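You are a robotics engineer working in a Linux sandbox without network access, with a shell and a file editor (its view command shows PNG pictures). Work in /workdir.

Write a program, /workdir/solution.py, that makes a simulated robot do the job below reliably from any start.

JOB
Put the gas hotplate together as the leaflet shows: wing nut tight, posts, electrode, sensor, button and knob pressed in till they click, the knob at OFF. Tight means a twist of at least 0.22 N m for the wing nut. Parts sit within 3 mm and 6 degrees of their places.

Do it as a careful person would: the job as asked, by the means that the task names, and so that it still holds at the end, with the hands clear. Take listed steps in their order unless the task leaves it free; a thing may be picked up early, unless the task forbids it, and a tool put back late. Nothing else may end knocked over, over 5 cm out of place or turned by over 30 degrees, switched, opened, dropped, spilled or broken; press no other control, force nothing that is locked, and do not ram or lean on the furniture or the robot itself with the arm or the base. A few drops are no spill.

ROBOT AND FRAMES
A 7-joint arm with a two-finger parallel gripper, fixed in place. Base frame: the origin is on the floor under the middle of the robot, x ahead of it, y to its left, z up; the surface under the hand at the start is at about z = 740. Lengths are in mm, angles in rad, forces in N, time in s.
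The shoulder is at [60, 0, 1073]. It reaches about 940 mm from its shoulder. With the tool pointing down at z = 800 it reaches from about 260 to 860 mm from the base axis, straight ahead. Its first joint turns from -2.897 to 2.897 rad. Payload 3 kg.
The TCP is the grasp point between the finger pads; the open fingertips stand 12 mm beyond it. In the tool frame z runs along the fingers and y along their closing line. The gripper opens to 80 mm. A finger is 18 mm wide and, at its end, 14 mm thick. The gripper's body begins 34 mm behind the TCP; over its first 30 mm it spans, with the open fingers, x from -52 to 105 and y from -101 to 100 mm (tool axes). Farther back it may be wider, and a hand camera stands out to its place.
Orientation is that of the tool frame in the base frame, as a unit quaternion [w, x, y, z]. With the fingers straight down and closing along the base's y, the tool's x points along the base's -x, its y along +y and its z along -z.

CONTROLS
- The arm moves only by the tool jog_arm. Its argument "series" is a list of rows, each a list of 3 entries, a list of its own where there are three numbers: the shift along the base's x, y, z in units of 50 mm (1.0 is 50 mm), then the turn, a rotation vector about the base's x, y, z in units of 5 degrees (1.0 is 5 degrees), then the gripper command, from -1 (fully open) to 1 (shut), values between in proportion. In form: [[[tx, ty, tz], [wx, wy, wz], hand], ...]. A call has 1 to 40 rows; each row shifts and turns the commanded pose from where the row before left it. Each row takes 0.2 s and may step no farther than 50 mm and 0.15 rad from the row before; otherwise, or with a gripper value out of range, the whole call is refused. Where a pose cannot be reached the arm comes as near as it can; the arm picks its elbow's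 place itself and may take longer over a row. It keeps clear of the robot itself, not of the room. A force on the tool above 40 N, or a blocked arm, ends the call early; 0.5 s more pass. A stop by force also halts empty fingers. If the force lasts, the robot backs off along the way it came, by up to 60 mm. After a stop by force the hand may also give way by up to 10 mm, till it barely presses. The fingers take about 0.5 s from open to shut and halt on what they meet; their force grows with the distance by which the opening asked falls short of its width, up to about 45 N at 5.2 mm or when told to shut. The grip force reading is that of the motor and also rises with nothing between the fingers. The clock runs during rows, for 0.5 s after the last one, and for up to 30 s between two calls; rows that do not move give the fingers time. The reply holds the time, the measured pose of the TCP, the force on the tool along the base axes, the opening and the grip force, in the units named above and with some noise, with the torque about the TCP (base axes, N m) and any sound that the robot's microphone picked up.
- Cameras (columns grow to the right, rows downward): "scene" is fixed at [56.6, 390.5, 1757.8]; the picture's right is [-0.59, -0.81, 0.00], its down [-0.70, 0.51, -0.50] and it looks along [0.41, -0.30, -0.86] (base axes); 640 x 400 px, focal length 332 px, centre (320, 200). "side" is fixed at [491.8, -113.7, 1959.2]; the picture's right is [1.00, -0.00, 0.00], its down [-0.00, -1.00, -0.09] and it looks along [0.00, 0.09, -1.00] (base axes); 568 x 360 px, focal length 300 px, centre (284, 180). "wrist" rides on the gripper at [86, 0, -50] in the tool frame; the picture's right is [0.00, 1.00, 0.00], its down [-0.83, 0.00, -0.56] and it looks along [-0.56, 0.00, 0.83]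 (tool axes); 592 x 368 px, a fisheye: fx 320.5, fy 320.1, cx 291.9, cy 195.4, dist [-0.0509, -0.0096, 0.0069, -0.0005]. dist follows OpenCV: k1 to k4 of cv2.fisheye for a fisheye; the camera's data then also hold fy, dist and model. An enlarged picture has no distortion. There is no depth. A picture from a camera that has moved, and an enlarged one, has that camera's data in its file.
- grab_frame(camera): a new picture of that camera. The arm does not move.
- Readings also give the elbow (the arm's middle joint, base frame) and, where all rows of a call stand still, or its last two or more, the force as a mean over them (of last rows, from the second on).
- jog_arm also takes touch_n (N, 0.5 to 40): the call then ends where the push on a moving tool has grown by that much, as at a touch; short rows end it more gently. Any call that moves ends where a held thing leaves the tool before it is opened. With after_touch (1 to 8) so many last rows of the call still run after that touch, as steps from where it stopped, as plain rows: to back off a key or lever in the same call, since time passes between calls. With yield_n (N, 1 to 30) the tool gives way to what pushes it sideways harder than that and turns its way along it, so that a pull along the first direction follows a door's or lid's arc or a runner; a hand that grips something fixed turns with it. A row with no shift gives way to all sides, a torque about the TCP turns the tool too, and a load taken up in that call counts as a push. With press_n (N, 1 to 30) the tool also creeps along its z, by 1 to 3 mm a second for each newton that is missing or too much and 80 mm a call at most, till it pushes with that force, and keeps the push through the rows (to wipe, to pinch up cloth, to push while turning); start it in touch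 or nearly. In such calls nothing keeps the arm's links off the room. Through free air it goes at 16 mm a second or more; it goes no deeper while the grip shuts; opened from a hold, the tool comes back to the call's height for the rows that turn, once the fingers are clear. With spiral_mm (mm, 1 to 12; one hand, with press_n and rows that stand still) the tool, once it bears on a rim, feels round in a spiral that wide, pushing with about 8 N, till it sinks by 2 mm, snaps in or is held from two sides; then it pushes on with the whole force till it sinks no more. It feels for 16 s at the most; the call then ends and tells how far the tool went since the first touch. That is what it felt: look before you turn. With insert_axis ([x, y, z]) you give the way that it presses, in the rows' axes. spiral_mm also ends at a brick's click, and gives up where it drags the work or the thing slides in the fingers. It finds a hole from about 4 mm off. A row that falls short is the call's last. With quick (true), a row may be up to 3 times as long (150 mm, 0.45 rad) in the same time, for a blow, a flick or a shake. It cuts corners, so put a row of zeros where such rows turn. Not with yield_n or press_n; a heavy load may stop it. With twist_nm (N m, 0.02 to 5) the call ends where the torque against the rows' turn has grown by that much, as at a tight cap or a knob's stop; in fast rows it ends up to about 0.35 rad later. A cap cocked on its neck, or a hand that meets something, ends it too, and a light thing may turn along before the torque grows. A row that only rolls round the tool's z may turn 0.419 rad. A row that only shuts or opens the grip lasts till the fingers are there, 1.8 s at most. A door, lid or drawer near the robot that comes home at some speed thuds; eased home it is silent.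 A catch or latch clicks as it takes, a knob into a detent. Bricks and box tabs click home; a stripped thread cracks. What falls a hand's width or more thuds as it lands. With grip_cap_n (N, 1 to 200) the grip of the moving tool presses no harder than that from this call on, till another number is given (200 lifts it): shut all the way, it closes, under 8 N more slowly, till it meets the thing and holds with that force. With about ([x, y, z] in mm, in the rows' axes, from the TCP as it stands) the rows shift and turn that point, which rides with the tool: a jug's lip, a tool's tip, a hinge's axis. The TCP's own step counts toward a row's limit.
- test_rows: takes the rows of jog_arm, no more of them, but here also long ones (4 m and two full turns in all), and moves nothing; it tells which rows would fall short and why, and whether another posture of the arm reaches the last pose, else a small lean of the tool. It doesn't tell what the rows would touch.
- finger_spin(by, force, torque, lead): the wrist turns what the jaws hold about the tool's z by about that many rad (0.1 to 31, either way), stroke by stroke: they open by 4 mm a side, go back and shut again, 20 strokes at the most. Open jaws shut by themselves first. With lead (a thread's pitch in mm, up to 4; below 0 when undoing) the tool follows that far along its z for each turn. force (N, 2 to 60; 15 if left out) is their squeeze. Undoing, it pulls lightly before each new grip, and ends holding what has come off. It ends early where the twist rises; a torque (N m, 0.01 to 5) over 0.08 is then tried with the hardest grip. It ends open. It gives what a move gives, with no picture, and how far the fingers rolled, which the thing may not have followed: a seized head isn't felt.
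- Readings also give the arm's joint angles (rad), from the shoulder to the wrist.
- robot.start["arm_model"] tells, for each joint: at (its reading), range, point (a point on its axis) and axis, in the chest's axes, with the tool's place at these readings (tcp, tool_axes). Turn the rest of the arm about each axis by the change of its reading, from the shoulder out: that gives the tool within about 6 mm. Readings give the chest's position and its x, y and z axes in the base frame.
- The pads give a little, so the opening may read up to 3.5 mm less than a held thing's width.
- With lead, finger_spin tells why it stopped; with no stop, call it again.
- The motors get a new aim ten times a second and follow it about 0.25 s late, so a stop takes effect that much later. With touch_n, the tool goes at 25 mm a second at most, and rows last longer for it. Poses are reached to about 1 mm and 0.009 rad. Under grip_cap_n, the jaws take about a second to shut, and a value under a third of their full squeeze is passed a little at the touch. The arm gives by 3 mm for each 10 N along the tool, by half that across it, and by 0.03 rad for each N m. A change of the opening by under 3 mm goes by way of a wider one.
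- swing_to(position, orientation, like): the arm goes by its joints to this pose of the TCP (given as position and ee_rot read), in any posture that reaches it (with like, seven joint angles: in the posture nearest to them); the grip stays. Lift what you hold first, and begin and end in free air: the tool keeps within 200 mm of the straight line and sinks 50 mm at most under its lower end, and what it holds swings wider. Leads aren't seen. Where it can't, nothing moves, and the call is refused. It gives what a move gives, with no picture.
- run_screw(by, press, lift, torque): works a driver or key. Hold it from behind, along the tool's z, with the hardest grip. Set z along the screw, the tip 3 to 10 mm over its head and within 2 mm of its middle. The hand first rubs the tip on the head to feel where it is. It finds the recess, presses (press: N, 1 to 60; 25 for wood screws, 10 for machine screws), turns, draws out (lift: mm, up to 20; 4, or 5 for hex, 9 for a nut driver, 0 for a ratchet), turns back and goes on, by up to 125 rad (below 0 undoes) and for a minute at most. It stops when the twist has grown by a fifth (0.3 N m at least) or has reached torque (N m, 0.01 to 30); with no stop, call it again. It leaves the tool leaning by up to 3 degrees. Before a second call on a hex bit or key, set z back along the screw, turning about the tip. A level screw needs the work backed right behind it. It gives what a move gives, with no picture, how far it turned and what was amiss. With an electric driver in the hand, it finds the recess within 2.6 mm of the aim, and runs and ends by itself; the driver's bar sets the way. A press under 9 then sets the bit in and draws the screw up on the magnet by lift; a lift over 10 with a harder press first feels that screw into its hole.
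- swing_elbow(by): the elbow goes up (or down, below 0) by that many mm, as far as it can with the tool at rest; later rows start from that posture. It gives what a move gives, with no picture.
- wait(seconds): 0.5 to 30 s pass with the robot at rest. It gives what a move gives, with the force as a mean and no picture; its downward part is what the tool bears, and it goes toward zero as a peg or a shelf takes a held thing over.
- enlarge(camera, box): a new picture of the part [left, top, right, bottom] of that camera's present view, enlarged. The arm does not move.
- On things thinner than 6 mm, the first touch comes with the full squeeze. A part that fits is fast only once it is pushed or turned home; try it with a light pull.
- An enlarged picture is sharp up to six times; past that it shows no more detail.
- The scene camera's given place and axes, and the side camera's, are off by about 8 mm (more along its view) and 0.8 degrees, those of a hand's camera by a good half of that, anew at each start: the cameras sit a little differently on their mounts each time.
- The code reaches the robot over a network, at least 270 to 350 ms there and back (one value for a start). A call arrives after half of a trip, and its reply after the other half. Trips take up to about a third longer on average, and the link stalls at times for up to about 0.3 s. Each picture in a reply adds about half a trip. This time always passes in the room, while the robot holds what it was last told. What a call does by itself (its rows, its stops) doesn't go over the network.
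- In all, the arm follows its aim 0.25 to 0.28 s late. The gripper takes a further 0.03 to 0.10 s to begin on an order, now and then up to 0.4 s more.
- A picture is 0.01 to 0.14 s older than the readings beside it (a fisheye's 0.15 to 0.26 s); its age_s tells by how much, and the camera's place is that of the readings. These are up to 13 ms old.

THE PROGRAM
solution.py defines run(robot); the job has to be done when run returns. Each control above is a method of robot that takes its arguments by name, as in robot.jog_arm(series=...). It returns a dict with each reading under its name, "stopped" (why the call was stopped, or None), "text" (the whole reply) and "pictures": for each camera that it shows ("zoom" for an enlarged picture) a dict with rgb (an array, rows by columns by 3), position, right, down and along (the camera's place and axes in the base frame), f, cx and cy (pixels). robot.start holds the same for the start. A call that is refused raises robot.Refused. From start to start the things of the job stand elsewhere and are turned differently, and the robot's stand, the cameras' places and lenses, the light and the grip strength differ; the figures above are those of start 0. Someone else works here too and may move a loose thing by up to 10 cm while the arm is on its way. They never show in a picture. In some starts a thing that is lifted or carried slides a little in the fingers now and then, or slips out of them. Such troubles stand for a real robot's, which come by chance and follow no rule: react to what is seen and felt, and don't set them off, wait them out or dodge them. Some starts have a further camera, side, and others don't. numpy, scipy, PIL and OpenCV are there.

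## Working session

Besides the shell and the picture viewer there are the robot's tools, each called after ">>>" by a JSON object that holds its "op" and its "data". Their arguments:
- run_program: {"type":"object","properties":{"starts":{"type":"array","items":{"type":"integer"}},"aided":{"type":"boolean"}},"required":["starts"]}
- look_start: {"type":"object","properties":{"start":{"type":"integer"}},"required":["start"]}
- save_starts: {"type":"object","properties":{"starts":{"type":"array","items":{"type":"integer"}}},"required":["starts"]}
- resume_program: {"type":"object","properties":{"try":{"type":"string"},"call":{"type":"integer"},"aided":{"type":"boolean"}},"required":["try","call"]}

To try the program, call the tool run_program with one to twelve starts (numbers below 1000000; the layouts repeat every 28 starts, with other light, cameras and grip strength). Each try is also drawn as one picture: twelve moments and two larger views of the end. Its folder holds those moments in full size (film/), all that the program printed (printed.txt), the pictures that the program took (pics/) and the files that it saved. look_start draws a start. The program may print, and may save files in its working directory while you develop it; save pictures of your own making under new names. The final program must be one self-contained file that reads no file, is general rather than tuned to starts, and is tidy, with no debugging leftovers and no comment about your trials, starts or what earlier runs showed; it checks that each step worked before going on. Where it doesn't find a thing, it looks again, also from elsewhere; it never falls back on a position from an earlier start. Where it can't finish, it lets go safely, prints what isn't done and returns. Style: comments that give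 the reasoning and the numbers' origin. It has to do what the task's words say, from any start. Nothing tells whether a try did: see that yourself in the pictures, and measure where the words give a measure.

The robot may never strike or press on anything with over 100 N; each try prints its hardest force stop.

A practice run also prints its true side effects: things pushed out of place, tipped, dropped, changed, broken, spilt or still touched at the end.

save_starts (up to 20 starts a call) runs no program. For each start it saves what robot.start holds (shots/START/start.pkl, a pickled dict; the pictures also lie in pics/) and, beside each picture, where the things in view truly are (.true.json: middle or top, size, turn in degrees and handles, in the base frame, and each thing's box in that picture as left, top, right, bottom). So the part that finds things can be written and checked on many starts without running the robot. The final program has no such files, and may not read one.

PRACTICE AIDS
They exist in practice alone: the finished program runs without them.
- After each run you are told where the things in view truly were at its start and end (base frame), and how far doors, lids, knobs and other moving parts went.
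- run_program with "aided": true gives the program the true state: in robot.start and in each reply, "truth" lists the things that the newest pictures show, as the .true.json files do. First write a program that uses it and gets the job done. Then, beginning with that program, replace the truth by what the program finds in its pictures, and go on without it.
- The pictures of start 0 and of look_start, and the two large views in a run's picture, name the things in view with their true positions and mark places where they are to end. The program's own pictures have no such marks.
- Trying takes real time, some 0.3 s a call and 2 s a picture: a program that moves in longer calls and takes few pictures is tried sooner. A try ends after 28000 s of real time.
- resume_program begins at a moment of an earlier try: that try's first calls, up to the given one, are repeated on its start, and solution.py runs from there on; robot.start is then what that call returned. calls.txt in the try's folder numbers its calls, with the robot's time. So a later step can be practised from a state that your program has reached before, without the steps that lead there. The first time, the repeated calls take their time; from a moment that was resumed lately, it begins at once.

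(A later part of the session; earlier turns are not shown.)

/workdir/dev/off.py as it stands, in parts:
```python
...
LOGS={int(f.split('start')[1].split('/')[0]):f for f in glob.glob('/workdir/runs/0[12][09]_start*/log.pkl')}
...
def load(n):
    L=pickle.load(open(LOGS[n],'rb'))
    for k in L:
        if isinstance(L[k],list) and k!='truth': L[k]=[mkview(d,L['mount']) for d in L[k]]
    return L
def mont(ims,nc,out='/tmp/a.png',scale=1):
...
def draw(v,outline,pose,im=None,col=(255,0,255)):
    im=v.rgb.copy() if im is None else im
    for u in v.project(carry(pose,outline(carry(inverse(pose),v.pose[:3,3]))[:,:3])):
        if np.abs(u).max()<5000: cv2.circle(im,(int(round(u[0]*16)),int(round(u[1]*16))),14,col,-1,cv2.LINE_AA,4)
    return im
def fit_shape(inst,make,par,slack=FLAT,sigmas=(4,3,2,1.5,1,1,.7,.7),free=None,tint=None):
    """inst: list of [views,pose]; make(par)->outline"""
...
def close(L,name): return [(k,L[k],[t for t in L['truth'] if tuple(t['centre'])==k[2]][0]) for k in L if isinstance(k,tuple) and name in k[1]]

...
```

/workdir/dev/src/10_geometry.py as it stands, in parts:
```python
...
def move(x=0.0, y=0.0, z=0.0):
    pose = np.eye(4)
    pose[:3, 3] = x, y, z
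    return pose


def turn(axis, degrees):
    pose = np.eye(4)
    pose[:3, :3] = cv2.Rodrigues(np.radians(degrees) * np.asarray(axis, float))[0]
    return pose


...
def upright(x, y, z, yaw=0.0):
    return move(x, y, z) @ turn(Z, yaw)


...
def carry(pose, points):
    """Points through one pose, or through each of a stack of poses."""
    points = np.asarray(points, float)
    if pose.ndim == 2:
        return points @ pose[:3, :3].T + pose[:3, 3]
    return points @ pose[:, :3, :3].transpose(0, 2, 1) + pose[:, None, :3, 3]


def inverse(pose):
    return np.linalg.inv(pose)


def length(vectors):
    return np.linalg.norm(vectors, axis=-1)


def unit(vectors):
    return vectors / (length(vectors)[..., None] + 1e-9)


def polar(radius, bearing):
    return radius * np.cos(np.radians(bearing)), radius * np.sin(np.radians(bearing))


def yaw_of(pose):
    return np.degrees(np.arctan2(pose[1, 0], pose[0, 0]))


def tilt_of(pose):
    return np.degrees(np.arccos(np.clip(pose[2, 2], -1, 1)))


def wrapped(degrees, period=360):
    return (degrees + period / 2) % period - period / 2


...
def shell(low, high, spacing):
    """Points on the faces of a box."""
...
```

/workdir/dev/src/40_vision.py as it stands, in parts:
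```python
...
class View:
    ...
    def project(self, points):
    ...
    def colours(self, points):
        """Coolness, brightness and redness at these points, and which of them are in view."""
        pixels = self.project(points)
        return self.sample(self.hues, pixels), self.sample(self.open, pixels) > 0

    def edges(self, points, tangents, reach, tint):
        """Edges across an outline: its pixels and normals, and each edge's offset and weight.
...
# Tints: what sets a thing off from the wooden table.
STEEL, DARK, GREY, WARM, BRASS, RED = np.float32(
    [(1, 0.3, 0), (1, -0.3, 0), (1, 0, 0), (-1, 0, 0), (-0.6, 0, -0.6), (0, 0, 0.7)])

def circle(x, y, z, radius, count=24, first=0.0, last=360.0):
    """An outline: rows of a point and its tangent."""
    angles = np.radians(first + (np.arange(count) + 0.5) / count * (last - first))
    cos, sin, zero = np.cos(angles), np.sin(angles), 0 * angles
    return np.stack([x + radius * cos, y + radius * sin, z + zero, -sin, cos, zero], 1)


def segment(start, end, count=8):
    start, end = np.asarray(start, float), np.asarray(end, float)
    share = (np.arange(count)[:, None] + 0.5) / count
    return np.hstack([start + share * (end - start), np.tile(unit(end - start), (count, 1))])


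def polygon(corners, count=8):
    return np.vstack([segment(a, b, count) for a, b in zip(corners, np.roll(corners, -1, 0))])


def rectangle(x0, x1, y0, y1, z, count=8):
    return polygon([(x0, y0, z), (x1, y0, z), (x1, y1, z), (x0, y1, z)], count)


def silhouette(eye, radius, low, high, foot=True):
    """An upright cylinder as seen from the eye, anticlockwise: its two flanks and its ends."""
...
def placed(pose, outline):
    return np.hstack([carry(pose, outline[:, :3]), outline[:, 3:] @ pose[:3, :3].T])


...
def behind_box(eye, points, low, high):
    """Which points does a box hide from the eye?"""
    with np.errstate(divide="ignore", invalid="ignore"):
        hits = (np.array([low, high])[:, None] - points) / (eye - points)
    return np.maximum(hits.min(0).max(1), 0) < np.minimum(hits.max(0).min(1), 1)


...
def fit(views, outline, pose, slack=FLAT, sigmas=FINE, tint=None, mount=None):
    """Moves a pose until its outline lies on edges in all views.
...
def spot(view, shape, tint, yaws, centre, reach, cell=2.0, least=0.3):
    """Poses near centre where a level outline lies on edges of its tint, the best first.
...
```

View /tmp/a.png

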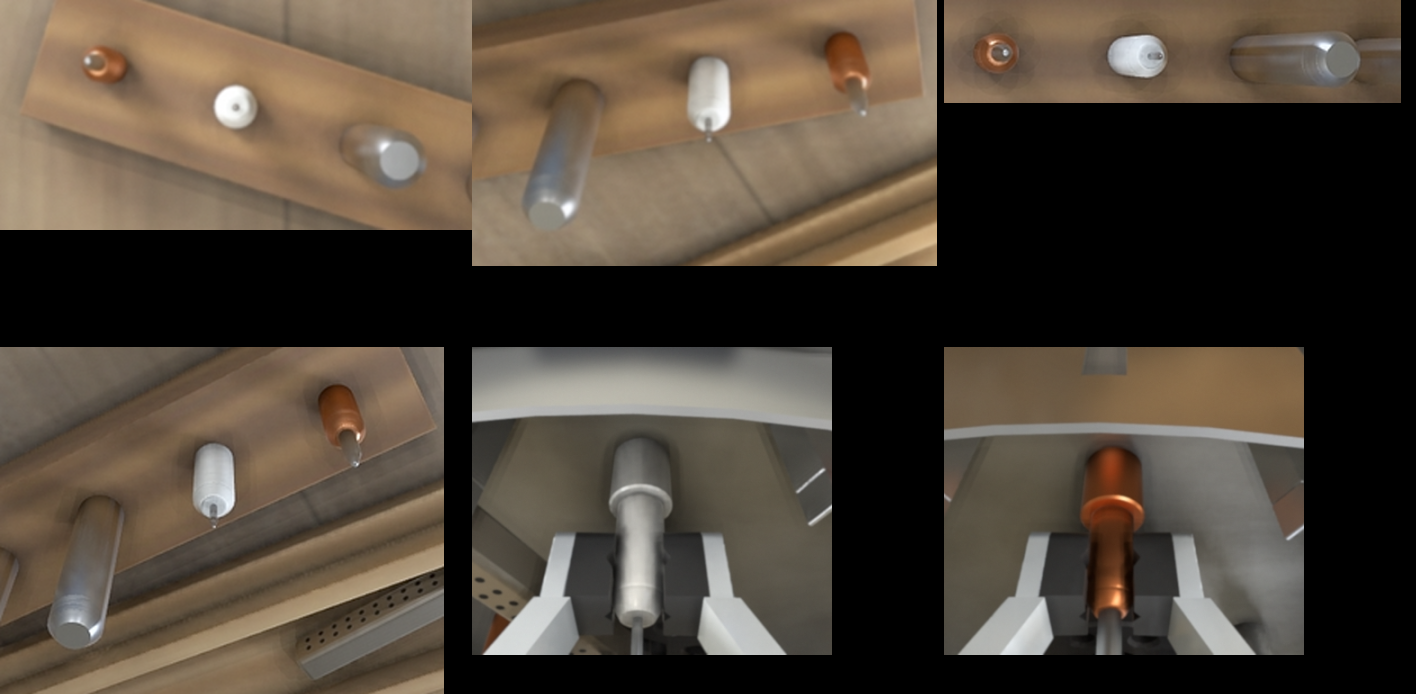

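```bash
cd /workdir; cat > dev/src/60_parts.py <<'E'
# ---------------------------------------------------------------- the parts
# A part's frame lies on the table under its middle, as the part stands at the start.

class Kind:
    """What a part that stands upright looks like, and the room that it takes."""

    def __init__(self, name, solid, shape, tint, marks, outline=None, details=None, guess_turns=(0,)):
        self.name = name
        self.solid = solid  # points on its surface
        self.shape = shape  # a level outline to search for
        self.tint = tint
        self.marks = marks  # tint, points with more of it, points with less, least contrast, turns to try
        self.outline = outline or (lambda eye: shape)
        self.details = details  # an outline and its tint, which fix the turn exactly
        self.guess_turns = guess_turns
        self.radius = length(solid[:, :2]).max()
        self.middle = np.array([0, 0, shape[0, 2]])

    def guesses(self, view, centre, reach, least):
        cell = 2.0 if self.radius < 60 else 3.0
        return spot(view, self.shape, self.tint, self.guess_turns, centre, reach, cell, least)

    def refine(self, views, guess):
        """The pose near a guess, and a score that is over 0.3 or so if this part is there."""
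        pose, support = fit(views, self.outline, guess, tint=self.tint)
        tint, more, less, least, turns = self.marks
        poses = np.array([pose @ turn(Z, yaw) for yaw in turns])
        contrasts = mean_shade(views, carry(poses, more), tint) - mean_shade(views, carry(poses, less), tint)
        contrasts = np.nan_to_num(contrasts)
        pose = poses[contrasts.argmax()]
        if self.details:
            pose, _ = fit(views, lambda eye: self.details[0], pose, (0.3, 0.3, 0.01, 0.01, 0.01, 5),
                          (1.5, 1, 0.7), self.details[1])
        return pose, support * np.clip(contrasts.max() / least, 0, 1) ** 2


def mean_shade(views, points, tint):
    """The mean tint of each set of points over all views that show them (nan: none does)."""
    shown = [view.colours(points) for view in views]
    count = sum(seen.sum(-1) for _, seen in shown)
    return sum((hues @ tint * seen).sum(-1) for hues, seen in shown) / np.where(count > 0, count, np.nan)


def drum_solid(radius, low, high):
    points = shell((-radius, -radius, low), (radius, radius, high), 1.4)
    points[:, :2] *= np.minimum(1, radius / (length(points[:, :2]) + 1e-9))[:, None]
    return points


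def ring(radius, z, count=12):
    return circle(0, 0, z, radius, count)[:, :3]


def around(outline, count):
    return np.vstack([placed(turn(Z, 360 / count * k), outline) for k in range(count)])


def block_silhouette(half_length, half_width, height):
    """A block on the table: the foot of each side that faces the eye, the top of the others."""
    def outline(eye):
        top, foot = (rectangle(-half_length, half_length, -half_width, half_width, z, 14) for z in (height, 0))
        facing = np.cross(top[:, 3:], eye - top[:, :3])[:, 2] < 0
        return np.where(facing[:, None], foot, top)
    return outline


HUB_HOLES = around(circle(21, 0, 27.5, 5, 8), 6)
HUB = Kind("hub", drum_solid(29.5, 0, 28), circle(0, 0, 27.5, 29, 40), GREY,
           (-BRIGHT, around(circle(21, 0, 27.5, 2, 4), 6)[:, :3], ring(21, 27.5, 6), 0.25, range(0, 60, 3)),
           details=(np.vstack([HUB_HOLES, polygon([(*polar(11.5, 30 + 60 * k), 27.5) for k in range(6)], 4)]), None))
COVER = Kind("cover", drum_solid(29, 0, 11), circle(0, 0, 10.3, 28.6, 40), GREY,
             (DARK, ring(18, 11), ring(42, 0), 0.25, [0]), details=(circle(0, 0, 10.6, 5.3, 12), None))
NUT_OUTLINE = around(np.vstack([circle(0, 0, 8, 9, 8, 30, 150), segment((11, -2, 15), (18, -2, 15), 4),
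                                segment((18, 2, 15), (11, 2, 15), 4)]), 2)
NUT = Kind("wing nut", np.vstack([drum_solid(9, 0, 10), shell((-20, -2, 5), (20, 2, 19), 1.4)]),
           circle(0, 0, 8, 9.5, 24), BRASS,
           (BRASS, around(segment((12, 0, 15), (18, 0, 15), 4), 2)[:, :3], ring(17, 5), 0.2, range(0, 180, 3)),
           details=(np.vstack([NUT_OUTLINE, circle(0, 0, 10, 4.2, 12)]), None))
BUTTON = Kind("button", drum_solid(9, 0, 16), circle(0, 0, 10, 10, 24), RED,
              (RED, ring(4, 16), ring(22, 0), 0.35, [0]), lambda eye: silhouette(eye, 9, 0, 15.5))
KNOB = Kind("knob", np.vstack([drum_solid(17.5, 0, 5), drum_solid(15, 0, 22)]), circle(0, 0, 18, 16, 30), DARK,
            (BRIGHT, segment((4, 0, 22), (12, 0, 22), 5)[:, :3], ring(8, 22), 0.4, range(0, 360, 2)),
            lambda eye: np.vstack([silhouette(eye, 15.3, 6, 21, False), silhouette(eye, 17.4, 0.5, 4)[-8:]]),
            (rectangle(1.5, 13.5, -1.2, 1.2, 22.2, 6), BRIGHT))
# Pegs stand 12 or 14 mm deep in their rack, whose top is 22 mm above the table.
POST = Kind("post", drum_solid(8, 10, 86), circle(0, 0, 85, 6, 20), GREY,
            (GREY, ring(2.5, 86, 6), ring(20, 22), 0.2, [0]), lambda eye: silhouette(eye, 7.6, 60, 83, False),
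            (circle(0, 0, 86, 5, 16), None))
ELECTRODE = Kind("electrode", np.vstack([drum_solid(6.3, 8, 54), drum_solid(1.5, 54, 63)]),
                 circle(0, 0, 45, 6.5, 20), STEEL, (STEEL, ring(3.5, 48, 6), ring(20, 22), 0.4, [0]),
                 lambda eye: silhouette(eye, 6.3, 22, 51))
SENSOR = Kind("sensor", np.vstack([drum_solid(5.7, 8, 50), drum_solid(2, 50, 64)]),
              circle(0, 0, 40, 6, 20), RED, (RED, ring(4, 40, 6), ring(20, 22), 0.15, [0]),
              lambda eye: silhouette(eye, 5.7, 22, 45))
RACK_PLACES = ((SENSOR, -90), (ELECTRODE, -45), (POST, 0), (POST, 45), (POST, 90))
RACK = Kind("rack", shell((-116, -25, 21), (116, 25, 22), 1.4), rectangle(-116, 116, -26, 26, 17, 30), WARM,
            (GREY, np.array([(-45, 0, 45), (0, 0, 85), (45, 0, 85), (90, 0, 85)]),
             np.array([(-90, 0, 38), (-110, 0, 22), (-70, 0, 22)]), 0.35, (0, 180)),
            block_silhouette(115, 25, 22), guess_turns=range(0, 180, 3))
RAILS = [((-133, y - 5, 21), (133, y + 5, 22)) for y in (-40.4, 18)]
TRAY = Kind("tray", np.vstack([shell(*box, 1.4) for box in RAILS + [((-137, -60, 7), (137, 60, 8))]]),
            rectangle(-137, 137, -60, 60, 7, 30), WARM,
            (BRIGHT, np.vstack([shell((-120, y, 22), (120, y, 22), 10) for y in (-40.4, 18)]),
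             np.vstack([shell((-120, y, 8), (120, y, 8), 10) for y in (-50, -30, 8, 28)]), 0.08, (0, 180)),
            block_silhouette(136.5, 59.5, 8), guess_turns=range(0, 180, 3))
PLATE_TOP = 14.0
HANDLES = around(rectangle(151.5, 207.5, -12.4, 12.4, 20, 6), 2)
PLATE = Kind("plate", np.vstack([drum_solid(140.5, 13, PLATE_TOP)] + [
                 shell((x - 34, -12, 23), (x + 34, 12, 24), 1.4) for x in (-174, 174)]),
             circle(0, 0, 10, 140.2, 120), DARK,
             (WARM, around(segment((160, 0, 24), (200, 0, 24)), 2)[:, :3], ring(180, 0, 24), 0.15, range(180)),
             details=(HANDLES, WARM))
# The leaflet leans back from its foot: an A3 sheet, 0.56 mm back for each mm up.
SHEET = np.array([(0, 214, 0), (0, -214, 0), (146, -214, 260), (146, 214, 260)], float)
LEAFLET = Kind("leaflet", shell((0, -216, 0), (298, 216, 0), 1.4) @ [[0.49, 0, 0.87], [0, 1, 0], [0, 0, 1]],
               np.vstack([segment((30, 214, 2), (0, 214, 2), 20), segment((0, 214, 2), (0, -214, 2), 80),
                          segment((0, -214, 2), (30, -214, 2), 20)]), GREY,
               (BRIGHT, shell((5, -200, 9), (5, 200, 9), 20), shell((-20, -200, 0), (-20, 200, 0), 20), 0.3, [0]),
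               lambda eye: polygon(SHEET * [0.6, 1, 0.6], 24)[np.r_[:48, 72:96]], guess_turns=range(0, 360, 3))


class Arm:
    """A burner arm. Its frame is at the bar's middle: x runs away from the spigot, z to the ports."""
    name = "burner arm"
    HALF = np.array([49.0, 7.0, 6.0])
    SPIGOT = move(-42.5, 0, -6) @ turn(X, 180)
    spigot = carry(SPIGOT, drum_solid(4, 0, 11))
    solid = np.vstack([shell(-HALF, HALF, 1.4), spigot])
    radius, middle = 50.0, np.zeros(3)
    PORTS = np.array([(x, y, 6) for x in np.linspace(-25, 42.5, 12) for y in (-2.35, 2.35)])
    PORT_RIMS = np.vstack([circle(*port, 1.15, 4) for port in PORTS])

    @staticmethod
    def uppermost(pose):
        """The roll about x (0, 90, 180 or 270) that takes z to the face that looks up."""
        return round(np.degrees(np.arctan2(-pose[2, 1], pose[2, 2])) / 90) % 4 * 90

    @staticmethod
    def half_height(roll):
        return 7.0 if roll % 180 else 6.0

    def face(self, roll):
        """The outline of a face, along the middle of the rounded edges, where the sheen changes."""
        high = self.half_height(roll)
        sides = rectangle(-48.4, 48.4, high - 12.4, 12.4 - high, high - 0.6, 16)
        return placed(turn(X, roll), sides[np.r_[:16, 17:32:3, 32:48, 49:64:3]])

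    def guesses(self, view, centre, reach, least):
        """An arm's top may be 12 to 34 mm above the table: the guesses slide along the line of sight."""
        shape = rectangle(-48, 48, -6, 6, 18, 40)[np.r_[:40, 42:80:5, 80:120, 122:160:5]]
        found = []
        for score, pose in spot(view, shape, STEEL, np.arange(0, 180, 4), centre, reach, 2.0, least):
            top = carry(pose, (0, 0, 18))
            sight = (view.pose[:3, 3] - top) / (view.pose[2, 3] - top[2])
            found += [(score, upright(*(top + sight * (z - 18) - 6 * Z), yaw_of(pose))) for z in (14, 30)]
        return found

    def refine(self, views, guess):
        """Fits the top face, then tells by the spigot and the ports which way round the arm lies."""
        roll = self.uppermost(guess)
        pose, support = fit(views, lambda eye: self.face(roll), guess, (9, 9, 9, 0.01, 12, 12), tint=STEEL)
        top = pose @ turn(X, roll) @ move(z=self.half_height(roll))
        top = top @ turn(X, -np.degrees(np.arctan2(top[2, 1], top[2, 2])))
        ways = [top @ turn(Z, flip) @ move(z=-self.half_height(roll)) @ turn(X, -roll)
                for flip in (0, 180) for roll in (0, 90, 180, 270)]
        signs = [self.signs(views, way) for way in ways]
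        pose = ways[int(np.argmax(signs))]
        roll = self.uppermost(pose)
        slack = (3, 3, 3, 0.01, 3, 3)
        pose, support = fit(views, lambda eye: self.face(roll), pose, slack, (1.5, 1, 0.7), STEEL)
        inside, outside = (carry(pose @ turn(X, roll), shell((-44, -y, 6), (44, y, 6), 2 * y)) for y in (3, 13))
        contrast = mean_shade(views, inside, STEEL) - mean_shade(views, outside[np.r_[:2, -2:0, 2:8]], STEEL)
        self.sign = np.sort(signs)[::-1]
        return pose, support * np.clip(np.nan_to_num(contrast) / 0.1, 0, 1)

    def signs(self, views, pose):
        """How clearly brass shows where the spigot should, and dark spots where the ports should."""
        spots = carry(self.SPIGOT, np.vstack([ring(1.5, z, 3) for z in (3, 6, 9)]))
        beside = spots + (14, 0, 0)
        brass, ports = [], []
        for view in views:
            eye = carry(inverse(pose), view.pose[:3, 3])
            open_ = ~behind_box(eye, spots, -self.HALF - 1, self.HALF + 1)
            if open_.any():
                brass.append(mean_shade([view], carry(pose, spots[open_]), BRASS)
                             - mean_shade([view], carry(pose, beside[open_]), BRASS))
            if unit(eye)[2] > 0.6:
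                dark, light = (carry(pose, self.PORTS[-6:] - (shift, 0, 0)) for shift in (0, 3.07))
                ports.append(mean_shade([view], light, BRIGHT) - mean_shade([view], dark, BRIGHT))
        return sum(np.nan_to_num(np.mean(sign)) for sign in (brass, ports) if sign)


ARM = Arm()


E
python3 - <<'E'
s=open('/workdir/dev/src/40_vision.py').read()
s=s.replace('''STEEL, DARK, GREY, WARM, BRASS, RED = np.float32(
    [(1, 0.3, 0), (1, -0.3, 0), (1, 0, 0), (-1, 0, 0), (-0.6, 0, -0.6), (0, 0, 0.7)])''','''STEEL, DARK, GREY, WARM, BRASS, RED, BRIGHT = np.float32(
    [(1, 0.3, 0), (1, -0.3, 0), (1, 0, 0), (-1, 0, 0), (-0.7, 0.1, -0.6), (0, 0, 0.7), (0, 0.7, 0)])''')
open('/workdir/dev/src/40_vision.py','w').write(s)
E
cat > /tmp/t.py <<'E'
exec(open('/workdir/dev/off.py').read())
t0=time.time()
for n in sorted(LOGS):
    L=load(n); print(n,end=': ')
    for k,vs,t in close(L,'arm'):
        if len(vs)<2: continue
        g=ARM.guesses(vs[0],np.array(t['centre'])+(9,-7,0),80,.35); g=[x for x in g if length(x[1][:2,3]-t['centre'][:2])<30][:2]
        if not g: print('NONE',end=' | '); continue
        R=[(*ARM.refine(vs,p),ARM.sign) for _,p in g]; p,s,sg=max(R,key=lambda r:r[1])
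        c=carry(p,(0,0,-5.5)); bad=length(c-t['centre'])>2.5 or abs(wrapped(yaw_of(p)-t['yaw']))>2 or abs(tilt_of(p)-t['tilt'])>2
        print('%s%.2f s%.2f m%.2f/%.2f'%('**' if bad else '',g[0][0],s,sg[0],sg[1]),c-t['centre'],'y%.0f t%.1f/%d'%(wrapped(yaw_of(p)-t['yaw']),tilt_of(p),t['tilt']),'p%.1f'%np.degrees(np.arcsin(p[2,0])),end=' | ')
    print()
print(time.time()-t0)
E
python3 /tmp/t.py
```

```text
0: **0.83 s0.65 m0.51/0.02 [-0.8  0.5 -3.2] y-0 t90.0/90 p-0.4 | 0.87 s0.66 m0.21/0.02 [-0.2 -0.4 -2.2] y1 t1.1/0 p-1.1 | **0.92 s0.47 m0.48/0.01 [-1.2 -0.3 -2.8] y-0 t90.0/90 p-2.5 | 0.92 s0.50 m0.47/0.01 [-1.5  1.1 -0.1] y-1 t90.0/90 p-0.4 | 
1: 0.88 s0.68 m0.50/0.00 [ 0.5  1.1 -1.4] y0 t0.1/0 p-0.1 | 0.87 s0.69 m0.64/0.07 [ 0.5  1.1 -0.3] y-0 t1.1/0 p1.1 | 0.88 s0.68 m0.60/0.05 [-0.2  0.3 -0.6] y-1 t1.6/0 p1.6 | 0.87 s0.72 m0.23/0.03 [-0.1  1.1 -1.7] y0 t20.2/20 p-20.2 | 
2: 0.89 s0.52 m0.57/0.03 [ 0.7  0.8 -1.2] y1 t90.0/90 p-1.5 | **0.90 s0.65 m0.50/0.02 [-0.1  0.8 -2.7] y1 t3.3/6 p3.3 | 0.93 s0.63 m0.50/0.11 [-0.8  1.4 -1.1] y-0 t90.0/90 p0.5 | **0.85 s0.53 m0.18/0.15 [-2.8  1.2  3. ] y-1 t89.9/24 p-11.1 | **0.81 s0.70 m0.47/0.01 [ 1.3  0.9 -2. ] y-1 t90.0/90 p-0.0 | 
3: **0.91 s0.44 m0.59/0.11 [-0.1 -0.1 -3.9] y-0 t90.0/90 p0.1 | **0.87 s0.61 m0.40/0.01 [-0.1  1.8 -2.8] y-0 t90.0/90 p-0.2 | 0.89 s0.53 m0.57/0.02 [-0.2  0.1 -1.2] y-0 t90.0/90 p-0.6 | 0.88 s0.73 m0.47/0.02 [0.  0.7 0.4] y-0 t0.4/0 p0.4 | **0.82 s0.52 m0.37/0.03 [-0.1  2.1 -2.2] y0 t90.0/90 p-0.9 | 
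5: 0.70 s0.49 m0.53/0.02 [-0.5 -0.1 -0.4] y-0 t178.9/180 p1.1 | 0.86 s0.72 m0.26/0.06 [-0.8 -0.   1.5] y0 t0.6/0 p-0.6 | 0.87 s0.58 m0.65/0.06 [ 0.9  0.5 -1.1] y0 t1.1/0 p1.1 | 0.94 s0.34 m0.44/0.18 [ 1.  -0.4 -0.4] y-0 t90.0/91 p-9.6 | 
7: **0.91 s0.47 m0.65/0.06 [ 0.8 -0.7 -3.5] y0 t90.0/90 p3.7 | 0.89 s0.73 m0.52/0.02 [ 0.3 -0.6 -1.9] y1 t90.0/90 p0.7 | 0.89 s0.77 m0.51/0.01 [ 0.3 -0.2 -1.4] y-0 t0.2/0 p-0.2 | 0.91 s0.62 m0.52/0.01 [-0.1  0.8 -2.1] y-0 t90.0/90 p-0.1 | 0.93 s0.71 m0.68/0.01 [1.1 0.  0.3] y-1 t90.0/90 p0.4 | 
9: **0.90 s0.55 m0.41/0.02 [-1.7  0.7 -2.2] y0 t90.0/90 p0.1 | 0.95 s0.39 m0.39/0.06 [-0.2  0.1 -1.9] y2 t90.0/90 p-6.6 | 0.93 s0.66 m0.06/0.04 [-1.  -1.  -1.4] y0 t2.9/1 p-2.9 | 0.92 s0.55 m0.52/0.03 [-1.6 -0.7 -0.3] y1 t90.0/90 p3.1 | 
10: **0.87 s0.53 m0.50/0.17 [ 2.6  6.9 -1.6] y0 t0.6/0 p-0.6 | 0.91 s0.67 m0.46/0.07 [ 0.4  0.  -1.9] y-0 t90.0/90 p-0.2 | 0.93 s0.45 m0.52/0.01 [-0.7 -1.2  0.1] y0 t90.0/89 p-12.1 | **0.80 s0.55 m0.04/0.02 [ 6.8 -5.7  1.3] y180 t179.1/180 p-0.9 | 
11.387195348739624
```

```bash
cd /workdir; cat > /tmp/t.py <<'E'
exec(open('/workdir/dev/off.py').read())
ims=[]
for n,i in ((2,3),(9,2),(10,0),(10,3),(7,0),(3,0)):
    L=load(n); k,vs,t=[c for c in close(L,'arm') if len(c[1])==2][i]
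    g=ARM.guesses(vs[0],np.array(t['centre'])+(9,-7,0),80,.35); g=[x for x in g if length(x[1][:2,3]-t['centre'][:2])<30][:2]
    p,s=max([ARM.refine(vs,p) for _,p in g],key=lambda r:r[1])
    for v in vs:
        c=v.project(p[:3,3]).astype(int); sl=np.s_[max(c[1]-60,0):c[1]+60,max(c[0]-200,0):c[0]+200]
        im=draw(v,lambda e:ARM.face(ARM.uppermost(p)),p,(255*(v.rgb/255)**.7).astype(np.uint8))
        sh=v.hues@STEEL; ims+=[im[sl],(90+400*(sh-np.median(sh)))[sl]]
mont(ims,4)
E
python3 /tmp/t.py
```

```text
(no output)
```

View /tmp/a.png

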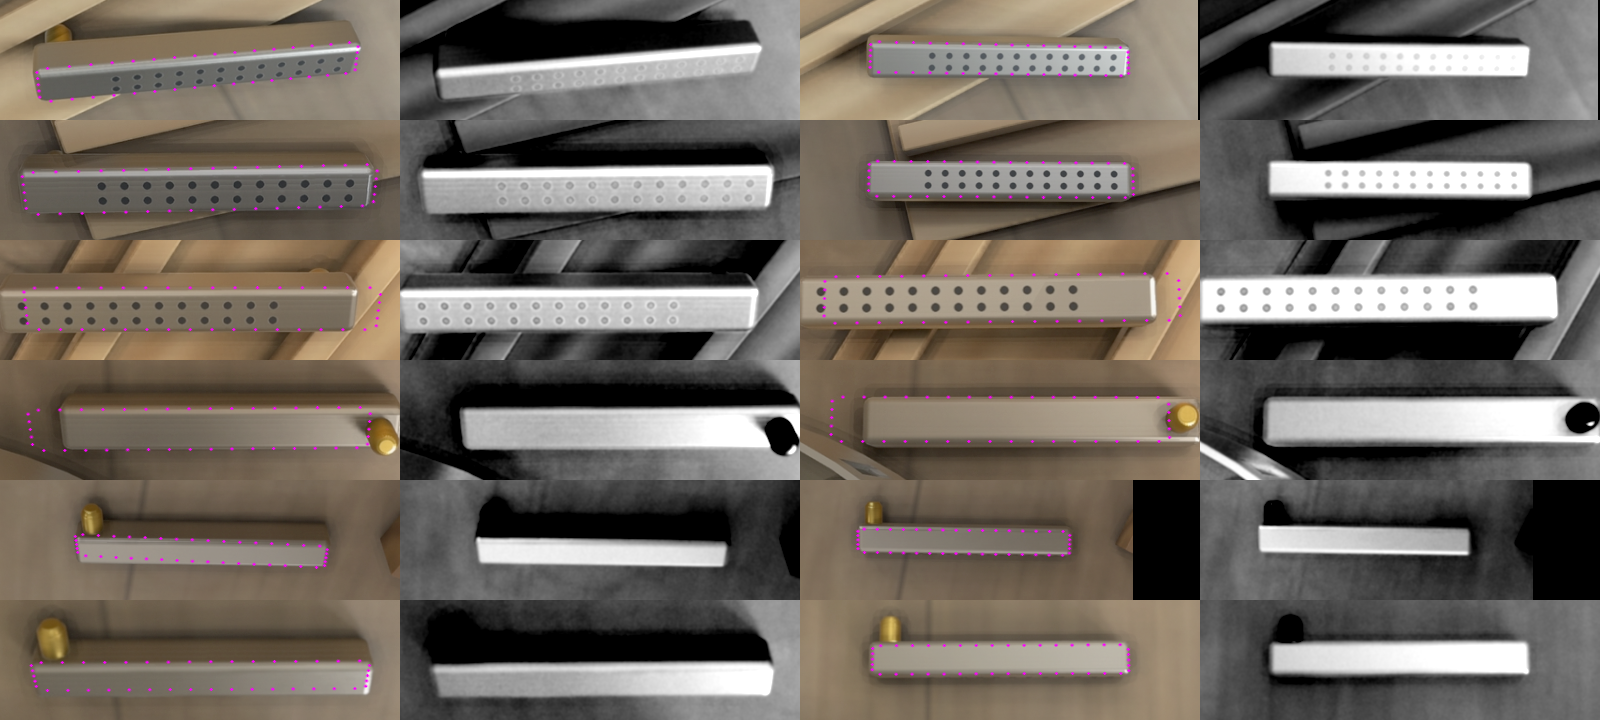

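```bash
cd /workdir; cat > /tmp/t.py <<'E'
exec(open('/workdir/dev/off.py').read())
LL={n:load(n) for n in sorted(LOGS)}
for tint in (STEEL,GREY,np.float32([1,.15,0])):
  for tilt,z in ((90,747),(0,762)):
    I=[]
    for L in LL.values():
        for k,vs,t in close(L,'arm'):
            if len(vs)==2 and t['tilt']==tilt and t['centre'][2]==z:
                g=[x for x in ARM.guesses(vs[0],np.array(t['centre']),60,.35) if length(x[1][:2,3]-t['centre'][:2])<20][0][1]
                I.append([vs,upright(*(g[:2,3] if tilt else t['centre'][:2]),740,t['yaw'])])
    fit_shape(I,lambda p: lambda e: rectangle(-p['l'],p['l'],-p['w'],p['w'],p['z'],12),dict(l=48.5,w=6 if tilt else 7,z=13 if tilt else 33),tint=tint,sigmas=(8,6,4,3,2,1.5,1,1,.7,.7))
    if tilt==0 and tint is STEEL:
        fit_shape(I,lambda p: lambda e: np.vstack([circle(x,y,p['z'],p['r'],4) for x in np.linspace(p['a'],p['b'],12) for y in (-p['y'],p['y'])]),dict(a=-25,b=42.5,y=2.35,r=1.15,z=34),tint=-BRIGHT,sigmas=(2,1.5,1,1,.7,.7,.7),slack=(.01,)*6)
E
python3 /tmp/t.py | cut -c1-200
```

```text
{'l': 48.34, 'w': 6.14, 'z': 11.39} [0.53, 0.55, 0.58, 0.58, 0.68, 0.61, 0.5, 0.47, 0.55, 0.5, 0.61, 0.54, 0.61, 0.61, 0.56, 0.56, 0.59]
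{'l': 48.71, 'w': 6.47, 'z': 32.08} [0.57, 0.57, 0.65, 0.62, 0.76, 0.61, 0.56, 0.69, 0.71]
{'a': -25.98, 'b': 41.96, 'y': 2.25, 'r': 0.91, 'z': 33.66} [0.8, 0.87, 0.83, 0.82, 0.87, 0.84, 0.79, 0.88, 0.88]
{'l': 48.34, 'w': 6.13, 'z': 11.47} [0.41, 0.53, 0.48, 0.46, 0.47, 0.57, 0.4, 0.43, 0.4, 0.38, 0.53, 0.44, 0.64, 0.53, 0.49, 0.47, 0.45]
{'l': 48.74, 'w': 6.64, 'z': 32.01} [0.6, 0.52, 0.66, 0.68, 0.72, 0.59, 0.59, 0.65, 0.67]
{'l': 48.34, 'w': 6.1, 'z': 11.42} [0.46, 0.57, 0.55, 0.52, 0.59, 0.62, 0.46, 0.47, 0.49, 0.44, 0.57, 0.44, 0.65, 0.58, 0.55, 0.52, 0.54]
{'l': 48.71, 'w': 6.55, 'z': 32.09} [0.57, 0.55, 0.66, 0.66, 0.74, 0.6, 0.58, 0.67, 0.7]
```

```bash
cd /workdir; python3 - <<'E'
s=open('dev/src/60_parts.py').read()
a=s.index("class Arm:")
s=s[:a]+'''class Arm:
    """A burner arm. Its frame is at the bar's middle: x runs away from the spigot, z to the ports."""
    name = "burner arm"
    HALF = np.array([49.0, 7.0, 6.0])
    SPIGOT = move(-42.5, 0, -6) @ turn(X, 180)
    spigot = carry(SPIGOT, drum_solid(4, 0, 11))
    solid = np.vstack([shell(-HALF, HALF, 1.4), spigot])
    radius, middle = 50.0, np.zeros(3)
    PORTS = np.vstack([circle(x, y, 5.7, 0.95, 4) for x in np.linspace(-26, 42, 12) for y in (-2.25, 2.25)])

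    @staticmethod
    def uppermost(pose):
        """The roll about x (0, 90, 180 or 270) that takes z to the face that looks up."""
        return round(np.degrees(np.arctan2(-pose[2, 1], pose[2, 2])) / 90) % 4 * 90

    @staticmethod
    def half_height(roll):
        return 7.0 if roll % 180 else 6.0

    def levelled(self, pose):
        """The pose rolled till its uppermost face is level across, as level fingers will hold it."""
        top = pose @ turn(X, self.uppermost(pose))
        return pose @ turn(X, -np.degrees(np.arctan2(top[2, 1], top[2, 2])))

    def fit_face(self, views, pose, slack, sigmas=(8, 6, 4, 2.5, 1.5, 1, 0.7)):
        """The sides mirror the table, so only the top stands out; its sheen ends 2.3 mm down the edges."""
        roll = self.uppermost(pose)
        high = self.half_height(roll)
        face = placed(turn(X, roll), rectangle(-48.5, 48.5, high - 12.9, 12.9 - high, high - 2.3, 12))
        return fit(views, lambda eye: face, pose, slack, sigmas, STEEL)

    def fit_ports(self, views, pose):
        return fit(views, lambda eye: self.PORTS, pose, (2, 2, 3, 5, 3, 2), (3, 2, 1.5, 1, 0.7, 0.7), -BRIGHT)

    def guesses(self, view, centre, reach, least):
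        """An arm's top may be 12 to 34 mm above the table: the guesses slide along the line of sight."""
        shape = rectangle(-48, 48, -6, 6, 18, 40)[np.r_[:40, 40:80:2, 80:120, 120:160:2]]
        found = []
        for score, pose in spot(view, shape, STEEL, np.arange(0, 180, 4), centre, reach, 2.0, least):
            top = carry(pose, (0, 0, 18))
            sight = (view.pose[:3, 3] - top) / (view.pose[2, 3] - top[2])
            found += [(score, upright(*(top + sight * (z - 18) - 4 * Z), yaw_of(pose))) for z in (12, 29)]
        return found

    def refine(self, views, guess):
        """Fits the top face, then tells by the ports or the spigot which way round the arm lies."""
        pose, support = self.fit_face(views, guess, (9, 9, 9, 0.01, 12, 12))
        roll = self.uppermost(pose)
        top = self.levelled(pose) @ turn(X, roll) @ move(z=self.half_height(roll))
        inside, outside = (carry(top, shell((-44, -y, -2), (44, y, -2), 15)) for y in (3, 14))
        contrast = mean_shade(views, inside, STEEL) - mean_shade(views, outside[outside[:, 0].argsort()], STEEL)
        support *= np.clip(np.nan_to_num(contrast) / 0.07, 0, 1)
        ends = [top, top @ turn(Z, 180)]
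        pose, ports = max((self.fit_ports(views, end @ move(z=-6)) for end in ends), key=lambda f: f[1])
        self.dbg = ports
        if ports > 0.45:
            return self.levelled(pose), support
        ways = [end @ move(z=-self.half_height(roll)) @ turn(X, -roll) for end in ends for roll in (90, 180, 270)]
        self.dbg = np.r_[ports, np.sort([self.brass(views, way) for way in ways])[::-1][:2]]
        return max(ways, key=lambda way: self.brass(views, way)), support

    def brass(self, views, pose):
        """How clearly brass shows where the spigot should."""
        spots = carry(self.SPIGOT, np.vstack([ring(1.5, z, 3) for z in (3, 6, 9)]))
        signs = []
        for view in views:
            shown = spots[~behind_box(carry(inverse(pose), view.pose[:3, 3]), spots, -self.HALF, self.HALF)]
            if len(shown):
                here, beside = (mean_shade([view], carry(pose, shown + shift), BRASS) for shift in (0, 14 * X))
                signs.append(np.nan_to_num(here - beside))
        return np.mean(signs or [0])


ARM = Arm()


'''
s=s.replace("outside[outside[:, 0].argsort()]","outside").replace("inside, outside = (carry(top, shell((-44, -y, -2), (44, y, -2), 15)) for y in (3, 14))","inside, outside = (carry(top, [(x, side * y, -2) for x in range(-40, 41, 10) for side in (-1, 1)])\n                           for y in (3, 14))")
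open('dev/src/60_parts.py','w').write(s)
E
cat > /tmp/t.py <<'E'
exec(open('/workdir/dev/off.py').read())
np.set_printoptions(precision=2)
t0=time.time()
for n in sorted(LOGS):
    L=load(n); print(n,end=': ')
    for k,vs,t in close(L,'arm'):
        if len(vs)<2: continue
        g=ARM.guesses(vs[0],np.array(t['centre'])+(9,-7,0),80,.35); g=[x for x in g if length(x[1][:2,3]-t['centre'][:2])<30][:2]
        if not g: print('NONE',end=' | '); continue
        R=[(*ARM.refine(vs,p),ARM.dbg) for _,p in g]; p,s,sg=max(R,key=lambda r:r[1])
        c=carry(p,(0,0,-5.5)); bad=length(c-t['centre'])>2.5 or abs(wrapped(yaw_of(p)-t['yaw']))>2 or abs(tilt_of(p)-t['tilt'])>2
        print('%ss%.2f'%('**' if bad else '',s),np.round(sg,2),(c-t['centre']).round(),'t%.0f/%d'%(tilt_of(p),t['tilt']),'p%.1f'%np.degrees(np.arcsin(p[2,0])),end=' | ')
    print()
print(time.time()-t0)
E
python3 /tmp/t.py
```

```text
0: s0.57 [0.22 0.51 0.01] [ 0.  1. -2.] t90/90 p-0.7 | s0.60 0.89 [-0.  0.  1.] t0/0 p-0.3 | s0.57 [0.05 0.48 0.02] [-1. -0. -1.] t90/90 p-0.3 | **s0.51 [0.13 0.44 0.01] [-1.  2.  2.] t90/90 p-3.8 | 
1: s0.57 0.89 [0. 1. 0.] t0/0 p-0.1 | s0.62 0.89 [0. 1. 1.] t0/0 p-0.1 | s0.65 0.87 [-0.  1.  2.] t1/0 p-0.7 | s0.60 0.83 [1. 1. 1.] t20/20 p-20.4 | 
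2: **s0.47 [0.21 0.48 0.02] [-1.  0. -3.] t90/90 p2.1 | **s0.65 0.88 [ 0.  0. -0.] t3/6 p2.8 | s0.53 [0.09 0.48 0.11] [-1.  1. -1.] t90/90 p-0.6 | **s0.42 0.88 [ 2.  2. -0.] t10/24 p-9.8 | **s0.49 [0.25 0.45 0.02] [ 2.  1. -1.] t90/90 p0.4 | 
3: s0.48 [0.19 0.58 0.03] [-0. -1.  0.] t90/90 p1.2 | s0.50 [0.19 0.55 0.02] [1. 1. 1.] t90/90 p-0.2 | s0.52 [0.08 0.57 0.02] [-0.  0. -0.] t90/90 p-0.4 | s0.69 0.87 [-0.  1.  1.] t0/0 p-0.1 | s0.46 [0.12 0.54 0.02] [1. 2. 1.] t90/90 p-0.6 | 
5: s0.48 [0.13 0.5  0.01] [0. 1. 1.] t180/180 p0.2 | s0.69 0.89 [ 0.  1. -1.] t0/0 p0.0 | s0.57 0.86 [ 1.  1. -0.] t0/0 p-0.0 | s0.53 [0.09 0.44 0.17] [ 0.  0. -2.] t90/91 p-6.3 | 
7: **s0.60 [0.22 0.63 0.06] [ 2. -1. -3.] t90/90 p-2.4 | s0.51 [0.25 0.56 0.02] [1. 0. 1.] t90/90 p-0.5 | s0.60 0.9 [1. 0. 1.] t0/0 p-0.1 | s0.49 [0.1  0.49 0.02] [ 0.  1. -1.] t90/90 p-3.1 | s0.51 [0.12 0.64 0.01] [-0.  1. -1.] t90/90 p-0.3 | 
9: s0.44 [0.16 0.46 0.02] [-1. -0. -1.] t90/90 p-0.1 | s0.59 [0.16 0.37 0.05] [-1.  0. -1.] t90/90 p-0.5 | s0.65 0.89 [ 0. -1. -0.] t1/1 p-1.5 | s0.65 [0.2  0.53 0.02] [-1. -0.  1.] t90/90 p-1.7 | 
10: s0.63 0.9 [1. 0. 0.] t0/0 p-0.0 | s0.57 [0.19 0.48 0.07] [ 1. -1. -1.] t90/90 p-1.3 | s0.60 [0.26 0.5  0.01] [ 0. -1.  1.] t90/89 p-11.2 | **s0.40 [0.04 0.03 0.02] [ 7. -5.  1.] t179/180 p1.4 | 
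18.99521255493164
```

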